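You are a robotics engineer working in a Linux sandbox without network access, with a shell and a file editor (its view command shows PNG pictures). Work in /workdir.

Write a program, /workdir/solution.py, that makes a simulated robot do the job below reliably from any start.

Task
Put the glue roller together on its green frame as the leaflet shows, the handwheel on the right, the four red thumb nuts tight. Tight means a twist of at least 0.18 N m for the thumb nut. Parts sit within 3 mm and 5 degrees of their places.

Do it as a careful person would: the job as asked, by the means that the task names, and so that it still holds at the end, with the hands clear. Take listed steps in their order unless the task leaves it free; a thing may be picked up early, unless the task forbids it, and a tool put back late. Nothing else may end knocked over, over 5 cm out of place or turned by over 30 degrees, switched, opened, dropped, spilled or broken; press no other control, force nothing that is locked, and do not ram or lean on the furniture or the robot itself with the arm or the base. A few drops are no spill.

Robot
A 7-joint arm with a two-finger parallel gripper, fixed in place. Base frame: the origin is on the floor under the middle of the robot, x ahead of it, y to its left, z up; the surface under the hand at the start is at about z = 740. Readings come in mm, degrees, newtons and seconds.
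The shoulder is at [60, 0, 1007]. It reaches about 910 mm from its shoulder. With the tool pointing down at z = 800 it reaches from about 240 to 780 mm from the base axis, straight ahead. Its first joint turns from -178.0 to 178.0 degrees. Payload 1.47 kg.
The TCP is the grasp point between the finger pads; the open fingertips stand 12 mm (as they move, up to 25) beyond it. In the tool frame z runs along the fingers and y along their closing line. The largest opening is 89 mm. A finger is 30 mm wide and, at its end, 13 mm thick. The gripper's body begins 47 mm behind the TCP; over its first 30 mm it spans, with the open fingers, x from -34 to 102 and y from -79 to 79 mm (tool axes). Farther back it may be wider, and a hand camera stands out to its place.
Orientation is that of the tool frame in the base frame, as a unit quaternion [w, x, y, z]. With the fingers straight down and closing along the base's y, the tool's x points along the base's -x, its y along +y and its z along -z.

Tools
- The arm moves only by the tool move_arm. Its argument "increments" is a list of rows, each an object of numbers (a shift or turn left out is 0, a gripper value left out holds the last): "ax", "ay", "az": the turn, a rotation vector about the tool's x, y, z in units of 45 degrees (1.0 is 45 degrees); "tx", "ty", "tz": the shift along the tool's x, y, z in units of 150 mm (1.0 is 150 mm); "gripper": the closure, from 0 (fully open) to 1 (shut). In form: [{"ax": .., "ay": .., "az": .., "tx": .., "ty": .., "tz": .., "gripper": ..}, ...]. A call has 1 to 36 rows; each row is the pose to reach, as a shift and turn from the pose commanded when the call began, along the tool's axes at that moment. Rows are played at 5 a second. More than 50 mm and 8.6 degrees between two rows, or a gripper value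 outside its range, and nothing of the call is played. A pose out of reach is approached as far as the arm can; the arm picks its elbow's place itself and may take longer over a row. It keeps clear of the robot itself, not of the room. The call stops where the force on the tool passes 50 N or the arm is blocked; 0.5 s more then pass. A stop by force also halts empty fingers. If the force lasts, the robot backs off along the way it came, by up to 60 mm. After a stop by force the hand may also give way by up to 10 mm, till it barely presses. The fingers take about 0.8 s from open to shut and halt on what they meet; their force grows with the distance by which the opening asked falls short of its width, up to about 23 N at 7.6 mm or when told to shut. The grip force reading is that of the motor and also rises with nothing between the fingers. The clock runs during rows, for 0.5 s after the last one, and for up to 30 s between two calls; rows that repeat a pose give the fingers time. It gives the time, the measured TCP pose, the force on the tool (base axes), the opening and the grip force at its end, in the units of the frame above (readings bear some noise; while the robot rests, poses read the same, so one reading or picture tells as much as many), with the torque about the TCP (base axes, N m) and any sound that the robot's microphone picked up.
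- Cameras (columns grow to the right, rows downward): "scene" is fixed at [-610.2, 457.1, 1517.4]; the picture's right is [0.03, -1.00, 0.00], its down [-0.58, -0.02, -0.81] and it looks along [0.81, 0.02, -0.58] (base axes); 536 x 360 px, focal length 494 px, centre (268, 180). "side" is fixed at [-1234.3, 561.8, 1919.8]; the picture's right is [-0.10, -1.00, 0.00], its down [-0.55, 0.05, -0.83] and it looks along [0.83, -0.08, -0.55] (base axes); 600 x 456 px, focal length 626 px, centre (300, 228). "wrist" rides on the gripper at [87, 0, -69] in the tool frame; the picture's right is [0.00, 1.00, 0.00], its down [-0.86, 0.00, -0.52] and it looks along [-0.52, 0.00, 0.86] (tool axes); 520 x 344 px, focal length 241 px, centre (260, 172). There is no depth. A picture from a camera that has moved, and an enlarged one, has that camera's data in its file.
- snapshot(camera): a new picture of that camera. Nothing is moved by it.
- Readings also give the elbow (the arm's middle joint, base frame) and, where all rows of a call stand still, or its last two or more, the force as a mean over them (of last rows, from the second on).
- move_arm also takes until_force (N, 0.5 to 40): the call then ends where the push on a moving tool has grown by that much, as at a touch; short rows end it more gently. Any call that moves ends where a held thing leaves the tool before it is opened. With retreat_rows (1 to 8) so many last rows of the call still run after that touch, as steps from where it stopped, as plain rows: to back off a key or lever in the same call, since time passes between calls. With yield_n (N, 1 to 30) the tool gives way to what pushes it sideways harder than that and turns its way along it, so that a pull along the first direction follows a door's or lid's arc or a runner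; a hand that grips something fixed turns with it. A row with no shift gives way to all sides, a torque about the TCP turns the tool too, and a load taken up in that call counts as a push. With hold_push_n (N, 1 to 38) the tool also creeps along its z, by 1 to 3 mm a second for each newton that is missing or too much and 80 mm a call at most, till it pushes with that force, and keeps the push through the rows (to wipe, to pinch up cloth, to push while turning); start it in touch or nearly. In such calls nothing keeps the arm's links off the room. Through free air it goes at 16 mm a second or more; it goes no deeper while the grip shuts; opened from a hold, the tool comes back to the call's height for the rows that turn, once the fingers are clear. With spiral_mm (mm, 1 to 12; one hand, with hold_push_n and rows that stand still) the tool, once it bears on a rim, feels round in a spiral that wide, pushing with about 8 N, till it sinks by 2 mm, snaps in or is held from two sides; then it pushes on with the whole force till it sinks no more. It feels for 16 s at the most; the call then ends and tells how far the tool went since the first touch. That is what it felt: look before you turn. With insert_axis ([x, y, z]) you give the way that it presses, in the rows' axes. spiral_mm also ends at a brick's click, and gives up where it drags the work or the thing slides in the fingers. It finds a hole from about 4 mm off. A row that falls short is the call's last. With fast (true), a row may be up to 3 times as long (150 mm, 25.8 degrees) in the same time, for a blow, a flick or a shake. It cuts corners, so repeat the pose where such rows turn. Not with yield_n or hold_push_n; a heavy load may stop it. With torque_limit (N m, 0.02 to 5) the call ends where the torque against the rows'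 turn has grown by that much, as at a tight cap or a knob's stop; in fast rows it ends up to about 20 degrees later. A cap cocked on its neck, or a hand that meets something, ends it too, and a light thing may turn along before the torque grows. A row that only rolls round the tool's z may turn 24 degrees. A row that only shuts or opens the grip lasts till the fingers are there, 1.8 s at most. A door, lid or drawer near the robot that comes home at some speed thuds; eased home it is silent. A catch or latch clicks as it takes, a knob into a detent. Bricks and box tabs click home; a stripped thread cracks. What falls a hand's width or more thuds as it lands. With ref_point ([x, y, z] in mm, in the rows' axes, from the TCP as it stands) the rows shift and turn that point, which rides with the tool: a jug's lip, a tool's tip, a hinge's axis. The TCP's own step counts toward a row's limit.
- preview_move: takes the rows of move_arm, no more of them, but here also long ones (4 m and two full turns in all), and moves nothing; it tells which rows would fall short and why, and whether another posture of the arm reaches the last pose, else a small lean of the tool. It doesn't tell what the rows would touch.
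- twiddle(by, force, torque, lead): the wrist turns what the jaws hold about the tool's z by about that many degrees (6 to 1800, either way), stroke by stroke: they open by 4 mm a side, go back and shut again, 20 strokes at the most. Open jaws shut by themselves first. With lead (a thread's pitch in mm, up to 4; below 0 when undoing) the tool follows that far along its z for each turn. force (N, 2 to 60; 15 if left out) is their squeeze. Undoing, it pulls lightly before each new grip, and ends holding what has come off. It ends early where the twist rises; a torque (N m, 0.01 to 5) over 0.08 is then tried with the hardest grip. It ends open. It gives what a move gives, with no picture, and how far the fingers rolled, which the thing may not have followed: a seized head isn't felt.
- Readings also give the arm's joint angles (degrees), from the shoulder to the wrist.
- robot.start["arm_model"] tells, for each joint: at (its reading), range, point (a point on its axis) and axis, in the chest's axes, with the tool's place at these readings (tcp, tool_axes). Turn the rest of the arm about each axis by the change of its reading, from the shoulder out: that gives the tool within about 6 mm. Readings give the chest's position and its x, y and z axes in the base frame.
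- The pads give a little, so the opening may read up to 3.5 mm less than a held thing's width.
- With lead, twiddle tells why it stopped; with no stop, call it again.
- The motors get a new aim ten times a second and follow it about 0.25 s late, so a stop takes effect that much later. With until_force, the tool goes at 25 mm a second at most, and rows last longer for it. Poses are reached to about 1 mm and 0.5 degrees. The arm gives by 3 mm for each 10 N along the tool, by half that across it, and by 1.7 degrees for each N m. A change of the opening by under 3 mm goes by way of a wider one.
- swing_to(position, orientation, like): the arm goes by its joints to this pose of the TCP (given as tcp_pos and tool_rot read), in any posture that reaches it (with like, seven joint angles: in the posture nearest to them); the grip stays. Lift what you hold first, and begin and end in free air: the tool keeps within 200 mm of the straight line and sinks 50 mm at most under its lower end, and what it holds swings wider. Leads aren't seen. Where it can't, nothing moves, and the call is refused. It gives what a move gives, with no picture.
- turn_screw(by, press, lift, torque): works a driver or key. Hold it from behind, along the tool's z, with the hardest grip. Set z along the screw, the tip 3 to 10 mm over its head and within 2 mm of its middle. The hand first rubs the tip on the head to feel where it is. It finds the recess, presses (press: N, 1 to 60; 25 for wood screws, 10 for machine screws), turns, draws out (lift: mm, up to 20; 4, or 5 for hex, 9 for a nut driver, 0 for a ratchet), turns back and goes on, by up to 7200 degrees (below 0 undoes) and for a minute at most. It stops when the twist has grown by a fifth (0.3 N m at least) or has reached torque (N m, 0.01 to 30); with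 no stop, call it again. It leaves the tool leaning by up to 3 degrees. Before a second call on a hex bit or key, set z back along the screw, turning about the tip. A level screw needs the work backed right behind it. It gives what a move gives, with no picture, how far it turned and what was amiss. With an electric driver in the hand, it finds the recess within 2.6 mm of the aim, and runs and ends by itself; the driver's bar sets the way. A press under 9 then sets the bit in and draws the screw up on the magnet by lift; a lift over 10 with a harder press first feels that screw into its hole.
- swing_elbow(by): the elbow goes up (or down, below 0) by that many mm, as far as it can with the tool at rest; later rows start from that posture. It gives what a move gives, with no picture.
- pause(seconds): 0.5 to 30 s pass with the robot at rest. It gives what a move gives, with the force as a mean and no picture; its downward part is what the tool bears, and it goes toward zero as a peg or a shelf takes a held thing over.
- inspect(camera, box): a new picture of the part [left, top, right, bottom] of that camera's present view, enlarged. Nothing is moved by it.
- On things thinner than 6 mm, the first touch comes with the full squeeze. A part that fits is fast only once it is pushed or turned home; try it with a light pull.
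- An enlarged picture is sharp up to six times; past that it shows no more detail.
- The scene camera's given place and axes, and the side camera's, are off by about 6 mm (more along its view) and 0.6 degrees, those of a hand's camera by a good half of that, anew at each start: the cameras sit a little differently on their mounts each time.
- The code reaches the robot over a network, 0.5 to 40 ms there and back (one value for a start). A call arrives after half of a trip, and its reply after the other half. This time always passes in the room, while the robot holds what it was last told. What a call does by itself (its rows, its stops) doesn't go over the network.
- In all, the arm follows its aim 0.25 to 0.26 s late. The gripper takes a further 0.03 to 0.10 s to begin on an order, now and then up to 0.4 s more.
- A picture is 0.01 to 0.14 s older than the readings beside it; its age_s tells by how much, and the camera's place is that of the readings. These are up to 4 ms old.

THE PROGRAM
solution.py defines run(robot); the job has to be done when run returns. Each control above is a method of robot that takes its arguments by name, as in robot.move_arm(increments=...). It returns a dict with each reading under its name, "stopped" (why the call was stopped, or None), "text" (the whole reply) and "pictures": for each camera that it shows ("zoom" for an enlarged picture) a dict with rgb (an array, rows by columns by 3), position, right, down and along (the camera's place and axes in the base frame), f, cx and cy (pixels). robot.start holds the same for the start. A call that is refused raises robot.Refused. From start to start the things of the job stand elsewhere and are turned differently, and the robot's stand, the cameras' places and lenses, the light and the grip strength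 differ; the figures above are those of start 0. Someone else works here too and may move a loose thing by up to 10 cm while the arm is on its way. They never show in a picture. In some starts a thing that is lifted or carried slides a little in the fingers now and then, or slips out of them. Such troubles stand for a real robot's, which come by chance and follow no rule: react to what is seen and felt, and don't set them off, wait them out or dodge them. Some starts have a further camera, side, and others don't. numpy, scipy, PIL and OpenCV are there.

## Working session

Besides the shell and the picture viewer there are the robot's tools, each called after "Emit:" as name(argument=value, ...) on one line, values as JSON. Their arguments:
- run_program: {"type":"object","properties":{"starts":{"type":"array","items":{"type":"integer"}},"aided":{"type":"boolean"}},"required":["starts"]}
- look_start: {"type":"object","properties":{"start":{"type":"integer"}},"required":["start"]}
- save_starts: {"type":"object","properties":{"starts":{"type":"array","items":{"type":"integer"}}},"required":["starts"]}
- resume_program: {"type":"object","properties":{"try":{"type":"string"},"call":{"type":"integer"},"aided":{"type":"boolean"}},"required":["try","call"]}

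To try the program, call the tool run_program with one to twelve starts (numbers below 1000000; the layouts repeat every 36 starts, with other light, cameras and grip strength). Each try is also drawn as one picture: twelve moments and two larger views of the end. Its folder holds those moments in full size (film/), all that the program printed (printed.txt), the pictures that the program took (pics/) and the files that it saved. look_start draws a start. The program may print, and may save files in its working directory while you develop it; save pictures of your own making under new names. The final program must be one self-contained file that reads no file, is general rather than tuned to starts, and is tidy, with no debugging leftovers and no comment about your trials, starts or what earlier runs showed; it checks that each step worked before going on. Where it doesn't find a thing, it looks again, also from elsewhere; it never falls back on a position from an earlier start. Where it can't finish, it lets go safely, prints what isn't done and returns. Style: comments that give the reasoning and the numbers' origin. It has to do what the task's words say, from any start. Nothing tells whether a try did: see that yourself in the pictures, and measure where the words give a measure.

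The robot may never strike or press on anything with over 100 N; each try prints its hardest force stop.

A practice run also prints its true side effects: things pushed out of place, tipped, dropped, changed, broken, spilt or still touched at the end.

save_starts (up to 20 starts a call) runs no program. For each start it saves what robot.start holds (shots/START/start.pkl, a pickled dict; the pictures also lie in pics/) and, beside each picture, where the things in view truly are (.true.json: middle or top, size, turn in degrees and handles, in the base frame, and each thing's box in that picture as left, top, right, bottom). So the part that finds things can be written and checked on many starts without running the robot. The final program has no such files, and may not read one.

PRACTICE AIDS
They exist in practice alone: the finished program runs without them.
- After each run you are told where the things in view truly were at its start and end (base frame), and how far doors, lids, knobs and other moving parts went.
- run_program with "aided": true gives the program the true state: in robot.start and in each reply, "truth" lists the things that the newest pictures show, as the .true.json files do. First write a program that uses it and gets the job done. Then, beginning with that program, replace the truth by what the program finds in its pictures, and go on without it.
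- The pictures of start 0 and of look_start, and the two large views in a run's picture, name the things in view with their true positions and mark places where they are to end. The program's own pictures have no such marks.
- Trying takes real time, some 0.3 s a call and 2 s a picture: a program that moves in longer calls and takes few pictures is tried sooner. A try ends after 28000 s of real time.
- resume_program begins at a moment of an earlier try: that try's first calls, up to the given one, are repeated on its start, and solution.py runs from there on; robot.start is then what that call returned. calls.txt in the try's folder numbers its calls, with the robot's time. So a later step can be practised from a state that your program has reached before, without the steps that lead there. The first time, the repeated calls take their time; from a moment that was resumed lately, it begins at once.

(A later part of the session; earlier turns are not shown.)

```bash
cd /workdir && cat src/70_skills.py src/80_job.py
```

```text
# ---------------------------------------------------------------- taking and fitting parts

GIVE = .15         # mm that the arm gives sideways for each newton
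TIGHT = .18        # N m, as the task asks
TIGHTEN_TO = .3    # N m: a good margin over that, and about what the pads can pass on
ROLLER_UNDER = {SPACER: STEEL, BLACK: RUBBER}
ON_COLLAR = 4.5    # mm that a block stands high with its 13 mm notch on a 16 mm collar


class Fitter(Surveyor):
    """Takes parts, and sets them on their seats or down on the bench."""

    def shift(self, by, **options):
        """A move from the present aim; in touch with something, that is what counts."""
        return self.arm.move(pose(by) @ self.arm.aim, **options)

    def take(self, plan):
        arm, thing, grip = self.arm, plan.thing, plan.grip
        kind, T = thing.kind, thing.T @ grip.T
        thing.failed.append(grip.T)  # until it has proved itself
        arm.fingers(grip.width + 2 * plan.play)
        self.travel(raised(T, LIFT_OFF))
        self.last_look(thing)
        thing.examined = False
        if arm.move(raised(T, 30), stride=5, until_force=3) or (
                arm.move(T, stride=2.5, until_force=3) and norm((arm.at - T)[:3, 3]) > 1.5):
            note('met', d6(inv(T) @ arm.at), arm.force, arm.reply['wrist_torque'], d6(grip.T), heading_and_lean(T))
            raise Trouble(f"the fingers met something on the way to the {kind.name}")
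        arm.fingers(0)
        if not arm.holds(grip.width):
            gap = arm.gap
            arm.fingers(grip.width + 2 * plan.play)
            if gap < grip.width / 2:
                raise Lost([thing], f"the fingers found no {kind.name} between them")
            thing.strayed = True
            raise Trouble(f"the fingers closed to {gap:.0f} mm on the {kind.name}, not {grip.width:.0f}")
        self.held, self.width = thing, grip.width
        self.hold = self.centred(inv(arm.at) @ thing.T, inv(grip.T))
        self.carry(self.shift(30 * UP, stride=3, until_force=15))
        self.carry(arm.go(raised(T, LIFT_OFF), stride=10))
        thing.failed.clear()

    def slide(self, thing, T, by, push):
        """Presses the shut fingertips on a thing at T and slides it: they grip
        better than what it lies on does. Returns how far they went."""
        arm = self.arm
        arm.fingers(0)
        self.travel(raised(T, 50))
        if not arm.move(raised(T, -6), stride=2.5, until_force=3) or (arm.at - T)[2, 3] > 8:
            raise Trouble(f"the fingertips did not come down on the {thing.kind.name}")
        self.shift(by, stride=min(4, norm(by) / 8), hold_push_n=push)  # the push takes some rows to build up
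        note('dragged', (arm.at - T)[:3, 3], by, arm.force)
        arm.lose_aim()
        went = (arm.at - T)[:3, 3] * [1, 1, 0]
        self.shift(50 * UP, stride=6, until_force=15)
        return went

    def drag(self, plan):
        thing = plan.thing
        thing.examined, thing.strayed = False, True
        thing.T = pose(self.slide(thing, thing.T @ plan.grip.T, (plan.goal - thing.T)[:3, 3], 6)) @ thing.T

    def last_look(self, thing):
        """Someone may have moved the thing, or another next to it, while the hand was on its way."""
        kind, others = thing.kind, self.world.bodies(thing)
        view = self.shoot(thing.skin)
        seen = fit(kind.shape, thing.T, [view], (3, 2, 1.5), (3, 3, .1, .1, .1, 3), others)
        note('last look', d6(inv(thing.T) @ seen), agreement(kind, seen, [view], others), presence(kind, seen, view, others)); keep(view, [thing.body], 'last', others)
        if presence(kind, seen, view, others) < FOUND - .15 or norm((seen - thing.T)[:3, 3]) > 2.5:
            raise Lost([thing], f"the {kind.name} is no longer where it was seen")
        self.check_around(thing)

    @staticmethod
    def centred(hold, like):
        """The pads square a thing up between them: of its pose in the tool only
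        x, z and the turn about y stay free; the rest is as in `like`."""
        turn = turn_of(hold @ inv(like))[1]
        T = spin(1, turn) @ like
        T[[0, 2], 3] = hold[[0, 2], 3]
        return T

    def holding(self):
        return self.held is not None and self.arm.holds(self.width)

    def carry(self, stopped=None):
        """Checks, after a move, that the thing is still in the fingers and has come along."""
        if not self.holding():
            raise Trouble(f"the {self.held.kind.name} slipped out of the fingers")
        if stopped:
            raise Trouble(f"the {self.held.kind.name} caught on something: {stopped}")

    def check_hold(self):
        """Looks where the held thing now sits; returns whether it has slid or swung between
        the pads. One picture tells its depth poorly, so that takes a clearly better fit."""
        arm, kind = self.arm, self.held.kind
        view = self.shoot(place(arm.at @ self.hold, kind.shape.skin))
        record('hold', self, self.held, [view])

        def attempt(hold, spread, reaches=(4, 3, 2, 1.5, 1, 1, .7)):
            seen = fit(kind.shape, arm.at @ hold, [view], reaches, spread, axes=arm.at[:3, :3])
            return outline_share(kind.shape, seen, [view]), inv(arm.at) @ seen

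        kept = attempt(self.hold, (.3, .3, .1, .05, .15, .05), (2, 1.5, 1, .7))
        nudged = attempt(self.hold, (1, .3, 1, .1, 1, .1), (3, 2, 1.5, 1, 1, .7))
        pivot = (0, 0, tip_depth(self.width) - 6)
        tries = [attempt(pose((0, 0, slide)) @ about(pivot, spin(1, swing)) @ self.hold, (5, .5, 3, .3, 8, .3))
                 for swing in (0, 12, -12, 25, -25) for slide in (0, 6)]
        # Its weight may swing a thing down, but not up.
        lever = np.cross(arm.at[2, :3], place(self.hold, kind.centre) - pivot)[1]
        moved = best_of([t for t in tries if turn_of(t[1] @ inv(self.hold))[1] * lever > -40])
        slid = moved[0] > max(kept[0], nudged[0], .33) + .12
        note('in hand', slid, kept[0], nudged[0], moved[0], moved[0] and d6(moved[1] @ inv(self.hold)))
        self.hold = self.centred((moved if slid else kept)[1], self.hold)
        keep(view, [(kind.shape, arm.at @ self.hold)], 'hold')
        return slid

    def press_down(self, to, force=4):
        """Lowers the held thing's origin to that height; returns how far above it it stopped."""
        def height():
            return (self.arm.at @ self.hold)[2, 3] - to

        if height() < 12 or not self.shift(-(height() - 6) * UP, stride=3, until_force=force):
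            self.shift(-height() * UP, stride=1, until_force=force)
        self.carry()
        return height()

    def offset_from(self, goal):
        return (self.arm.at @ self.hold - goal)[:3, 3] * [1, 1, 0]

    def home_in(self, goal, height):
        """Brings the held thing to that height over its goal. A move lands up
        to a millimetre or two off, but the readings are true: the last
        stretch is made in steps, each of which takes out the miss of the one before."""
        self.carry(self.arm.go(raised(goal, height + 6) @ inv(self.hold), stride=8))
        for _ in range(3):
            note('home', self.offset_from(goal))
            self.carry(self.shift(-self.offset_from(goal) - 2 * UP, stride=1.5))
        note('homed', self.offset_from(goal))

    def feel_about(self, radius, back=np.zeros(3)):
        """Shifts by `back` and circles with a light push, so that the thing
        drops into a guide whose rim it stands on."""
        start = pose(back - UP) @ self.arm.aim  # 1 mm is a push of 3 N
        circle = [pose((x, y, 0)) @ start for x, y in ring((0, 0), radius, 12)]
        self.arm.play([start] * 2 + circle + circle[:1] + [start] * 3)

    def rock(self):
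        """Tilts the held thing to and fro about its foot while it sinks, which
        squares it between the pads if it has jammed askew in its guide."""
        aim = self.arm.aim
        foot = min(self.hold[:3, 3], place(self.hold, 2 * self.held.kind.shape.middle), key=lambda p: place(aim, p)[2])
        swings = 7 * np.sin(np.arange(25) * np.pi / 6) * np.linspace(1, .4, 25)
        self.arm.play([raised(aim @ about(foot, spin(1, a)), -.3 * i) for i, a in enumerate(swings)], until_force=12)
        self.arm.move(pose((self.arm.aim - aim)[:3, 3] * UP) @ aim, swing=2)

    def ease(self):
        """Gives way to what pushes the held thing aside."""
        push = self.arm.force * [1, 1, 0]
        if norm(push) > 1.5:
            self.shift(np.clip(GIVE * push, -1.5, 1.5))

    def insert(self, step, goal):
        """Lowers the held part onto its seat, feeling its way into the guides, and lets go."""
        arm, kind = self.arm, step.kind
        # The wiper is only 2 mm shorter than the posts are apart. Turned
        # askew it passes between them with 3 mm to spare at each end.
        askew = spin(2, 14 * (kind is WIPER))
        self.carry(self.travel(raised(goal, step.hover) @ askew @ inv(self.hold)))
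        slid = self.check_hold()
        T = goal @ inv(self.hold)
        fall = self.world.space(self.held).lift_needed(hand_boxes(self.width, RELEASE_PLAY), T, .7)
        note('fall', fall)
        if fall > step.fall + 3 or slid and not arm.reaches(T, ease=1):
            raise Trouble(f"the {kind.name} has slid in the fingers too far to be seated")
        if kind is WIPER:
            self.carry(arm.go(raised(goal, step.hover) @ askew @ inv(self.hold), stride=5))
            if self.press_down(goal[2, 3] + step.rise + 15, 2.5) > 6:
                note('met', d6(inv(goal) @ arm.at @ self.hold), arm.force, arm.reply['wrist_torque'], d6(inv(self.hold)))
                raise Trouble("the wiper bar does not pass between the posts")
            self.carry(arm.move(raised(T, step.rise + 15), swing=2))
            self.ease()
        else:
            self.home_in(goal, step.rise + 4)
        # A nut's thread starts 5 mm up; a part that is well down its guide slides on by itself.
        depth = fall + 1 if fall else -1.5
        enough = 7.5 if kind is NUT else max(depth + 3, min(step.fall, 6))
        for radius in (.6, .9, 1.3, .6, 1.8, 2.4, .9, 0):
            above = self.press_down(goal[2, 3] + depth, 4 + 3 * (radius > 1)) + depth
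            note('down', d6(inv(goal) @ arm.at @ self.hold), self.world.frame.T[:3, :3].T @ arm.force)
            if above < enough or not radius:
                break
            on_rim = above > step.rise - 1.5
            self.feel_about(radius, -self.offset_from(goal) * on_rim)
            if not on_rim:
                self.ease()
            if step.rise > 20 and kind.radius < 25 and step.rise - 20 < above < step.rise - 1.5 and radius > 1:
                self.rock()
        # If it is well within its guides, only the fingers may be what jams it. A look will tell.
        if above > step.rise - min(.3 * step.rise, 15):
            raise Trouble(f"the {kind.name} sticks {above:.0f} mm above its seat")
        self.let_go(goal)

    def set_down(self, goal):
        """Puts the held thing on the bench, by feel: level, if the hand has room to make up for a slide."""
        arm, kind, T = self.arm, self.held.kind, goal @ inv(self.hold)
        self.carry(self.travel(raised(T, LIFT_OFF)))
        self.check_hold()
        level = goal @ inv(self.hold)
        if arm.reaches(level, ease=1) and self.world.space(self.held).lift_needed(
                hand_boxes(self.width, RELEASE_PLAY), level, 1) < 4:
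            T = level
        T = raised(T, kind.lowest(goal) - kind.lowest(T @ self.hold))
        self.carry(arm.go(raised(T, 40), stride=10))
        droop = kind.radius / 5 * (self.width < 4)  # held by one thin wall, a thing may hang 12 degrees askew
        if self.press_down((T @ self.hold)[2, 3] - 2, 3) > 9 + droop:
            self.world.bench[cells(place(inv(self.world.frame.T) @ goal, kind.shape.skin))] = False
            raise Trouble(f"something is in the place where the {kind.name} was to be put down")
        self.let_go(goal)

    def let_go(self, T):
        """Opens the fingers, with the thing believed at T, and draws them up and away."""
        thing, arm = self.held, self.arm
        arm.fingers(self.width + 2 * RELEASE_PLAY)
        thing.T, self.held = T, None
        if self.shift(30 * UP, stride=3, until_force=6):
            raise Trouble(f"the fingers caught on the {thing.kind.name}")
        self.shift((LIFT_OFF - 30) * UP, stride=10, until_force=6)

    def check_seat(self, step, thing):
        """Looks from two sides how a part sits; one that has stuck is somewhere up its guide."""
        kind, goal, others = thing.kind, step.goal_for(thing, self.world), self.world.bodies(thing)
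        thing.T, views, tries = goal, [], []
        for elevation in (60, 50, 75):
            views.append(self.look_at(thing.skin, elevation, thing, views))
            if len(views) > 1:
                tries = []
                for dz in [0] + [ON_COLLAR] * (kind in ROLLER_UNDER) + list(np.arange(8, step.rise + 8, 8)):
                    if dz == ON_COLLAR or best_of(tries)[0] < GOOD - .1:
                        P = fit(kind.shape, raised(goal, dz), views, (5, 4, 3, 2, 1.5, 1, 1), GUIDED, others)
                        tries.append(((agreement(kind, P, views, others) or 0) - .04 * bool(dz), P))
                if best_of(tries)[0] > FOUND:
                    break
        match, seen = best_of(tries)
        note('seat', d6(inv(goal) @ seen), match, len(views), [(round(float(m), 2), round(float((P - goal)[2, 3]), 1)) for m, P in tries]); keep(views[0], [(kind.shape, seen)], 'seat', others)
        if match < FOUND - .15:
            raise Lost([thing], f"the {kind.name} is not to be seen on its seat")
        seen = raised(seen, .5)  # bright edges bloom outward, which makes things look that much lower
        x, y, z = (seen - goal)[:3, 3]
        tilt = norm(turn_of(inv(goal) @ seen) * [1, 1, kind is not NUT])
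        seated = np.hypot(x, y) < 2.8 and -3.5 < z < 2 and tilt < 4.5  # the seat itself keeps a part from being low
        thing.T, thing.examined = goal if seated else seen, True
        return seated

    def ease_off_collar(self, step, block):
        """A roller has 2 mm of end play. At the end of that, its collar stands under the block's
        notch and holds it up. Slides the roller back; returns whether the block is then seated."""
        world, F = self.world, self.world.frame.T
        height = (block.T - step.goal_for(block, world))[2, 3]
        if step.kind not in ROLLER_UNDER or abs(height - ON_COLLAR) > 3:
            return False
        roller = next(t for t in world.things if t.kind is ROLLER_UNDER[step.kind])
        top = roller.T[:3, 3] + (22 + tip_depth(0)) * UP
        T = min((tool_pose(top, bearing(F[:, 0]) + turn) for turn in (0, 180)),
                key=lambda T: abs(self.arm.posture(T).twist))
        self.slide(roller, T, -np.sign(step.seat[0]) * 7 * F[:3, 0], 12)  # arm and pads give by 4 or 5 of that
        return self.check_seat(step, block)

    def tighten(self, nut):
        """Screws a nut down its stud; returns the greatest twist that it was felt to bear."""
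< truncated lines 270-332 >
...if not parts:
            self.find([kind], self.uncovered)
            if not any(t.kind is kind for t in world.loose()):
                raise Failure(f"no {kind.name} is to be seen")
            return False
        for thing in parts:
            if step.is_over_seat(thing, world) and (kind is NUT or not thing.examined):
                thing.home = self.screw_on(step, thing) if kind is NUT else (
                    self.check_seat(step, thing) or self.ease_off_collar(step, thing))
                return thing.home
        unsure = [t for t in world.loose() if t.strayed]
        if unsure or not any(t.examined for t in parts):
            self.examine(min(unsure or parts, key=lambda t: t.kind.turns(t.T)))
            return False
        plan, to_seat = plan_step(self.arm, world, step)
        if not plan.thing.examined:
            self.examine(plan.thing)
            return False
        note('plan', plan.thing.kind.name, 'seat' if to_seat else 'aside', plan.play, plan.grip.width)
        origin = plan.thing.middle
        if not plan.grip.width:
            self.drag(plan)
        elif to_seat:
            self.take(plan)
            self.insert(step, plan.goal)
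        else:
            self.take(plan)
            self.set_down(plan.goal)
        if plan.thing.kind is FEED:
            self.look_under(origin)
        return False

    def look_under(self, spot):
        """The feed table may have hidden small parts, and those it lay on may have shifted."""
        world = self.world
        self.uncovered = spot
        under = [t for t in world.loose() if norm((t.middle - spot)[:2]) < FEED.radius + 15 and t.kind.radius < 25]
        world.things = [t for t in world.things if t not in under]
        if any(map(world.lacks, PARTS)):
            self.find([kind for kind in PARTS for _ in range(world.lacks(kind))], spot, fallen=False)

    def screw_on(self, step, nut):
        if not nut.examined:
            self.check_seat(step, nut)
        nut.examined = False
        twist = self.tighten(nut)
        if not self.check_seat(step, nut) or twist < TIGHT:
            raise Trouble(f"a thumb nut is not down and tight; it bore {twist:.2f} N m")
        return True

    def recover(self, trouble):
        """Draws back, frees the hand, and finds what has gone astray."""
        arm, world, thing = self.arm, self.world, self.held
        lost = [t for t in getattr(trouble, "things", []) if t in world.things]
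        near = lost[0].middle if lost else arm.at[:3, 3]
        world.things = [t for t in world.things if t not in lost]
        if thing and not self.holding():
            thing.T, self.held = arm.at @ self.hold, None
            for other in world.loose():  # it may have struck these
                if norm((other.middle - thing.middle)[:2]) < thing.kind.radius + other.kind.radius + 50:
                    other.examined, other.strayed = False, True
            if not any(step.kind is thing.kind and step.is_over_seat(thing, world) for step in STEPS):
                world.things.remove(thing)
                lost.append(thing)
        if arm.at[2, 3] < world.level + CRUISE + 60:
            self.shift(40 * UP, stride=3, until_force=15)
        if self.held:
            self.put_away()
        if lost:
            self.find([t.kind for t in lost], near)

    def put_away(self):
        """Sets the held thing down, as it is held, in a free place."""
        arm, world, thing = self.arm, self.world, self.held
        space, boxes = world.space(thing), hand_boxes(self.width, RELEASE_PLAY)
        for goals in [goals for turns in range(3) for goals in free_places(arm, world, thing, turns)]:
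            tools = np.array([goal @ inv(self.hold) for goal in goals])
            costs = posture_costs(arm, tools)
            for i in np.argsort(costs)[:np.isfinite(costs).sum()]:
                if space.lift_needed(boxes, tools[i], 1.5) < 4:
                    return self.set_down(goals[i])
        self.set_down(thing.T)

    def stand_clear(self):
        """Frees the hand, if it still holds something, and takes it up out of the way."""
        try:
            if self.holding():
                self.put_away()
            self.held = None
            if self.world:
                up, top = self.way_out(self.arm.aim, self.world.space())
                for T in [up, top, *filter(self.arm.reaches, [raised(top, 80)])]:
                    self.arm.go(T, stride=15)
                self.open_wide()
        except (Failure, self.robot.Refused) as trouble:
            print(f"Could not take the hand clear: {trouble}")


def run(robot):
    job, todo = Job(robot), list(STEPS)
    try:
        job.begin()
        while todo:
            note('==', todo[0].kind.name, job.arm.reply['time'])
            job.do(todo[0])
            todo.pop(0)
        # Tightening one nut may have eased the other on its bridge bar.
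        twists = [job.tighten(t) for t in job.world.things if t.kind is NUT]
        print("The glue roller is together; the thumb nuts bore", ", ".join(f"{t:.2f}" for t in twists), "N m.")
    except Exception as trouble:  # whatever it was, the hand still has to let go and stand clear
        note('TRACE', __import__('traceback').format_exc())
        print(f"Stopped: {trouble}. Not done:", ", ".join(s.kind.name for s in todo) or "the nuts' last check")
    job.stand_clear()
```

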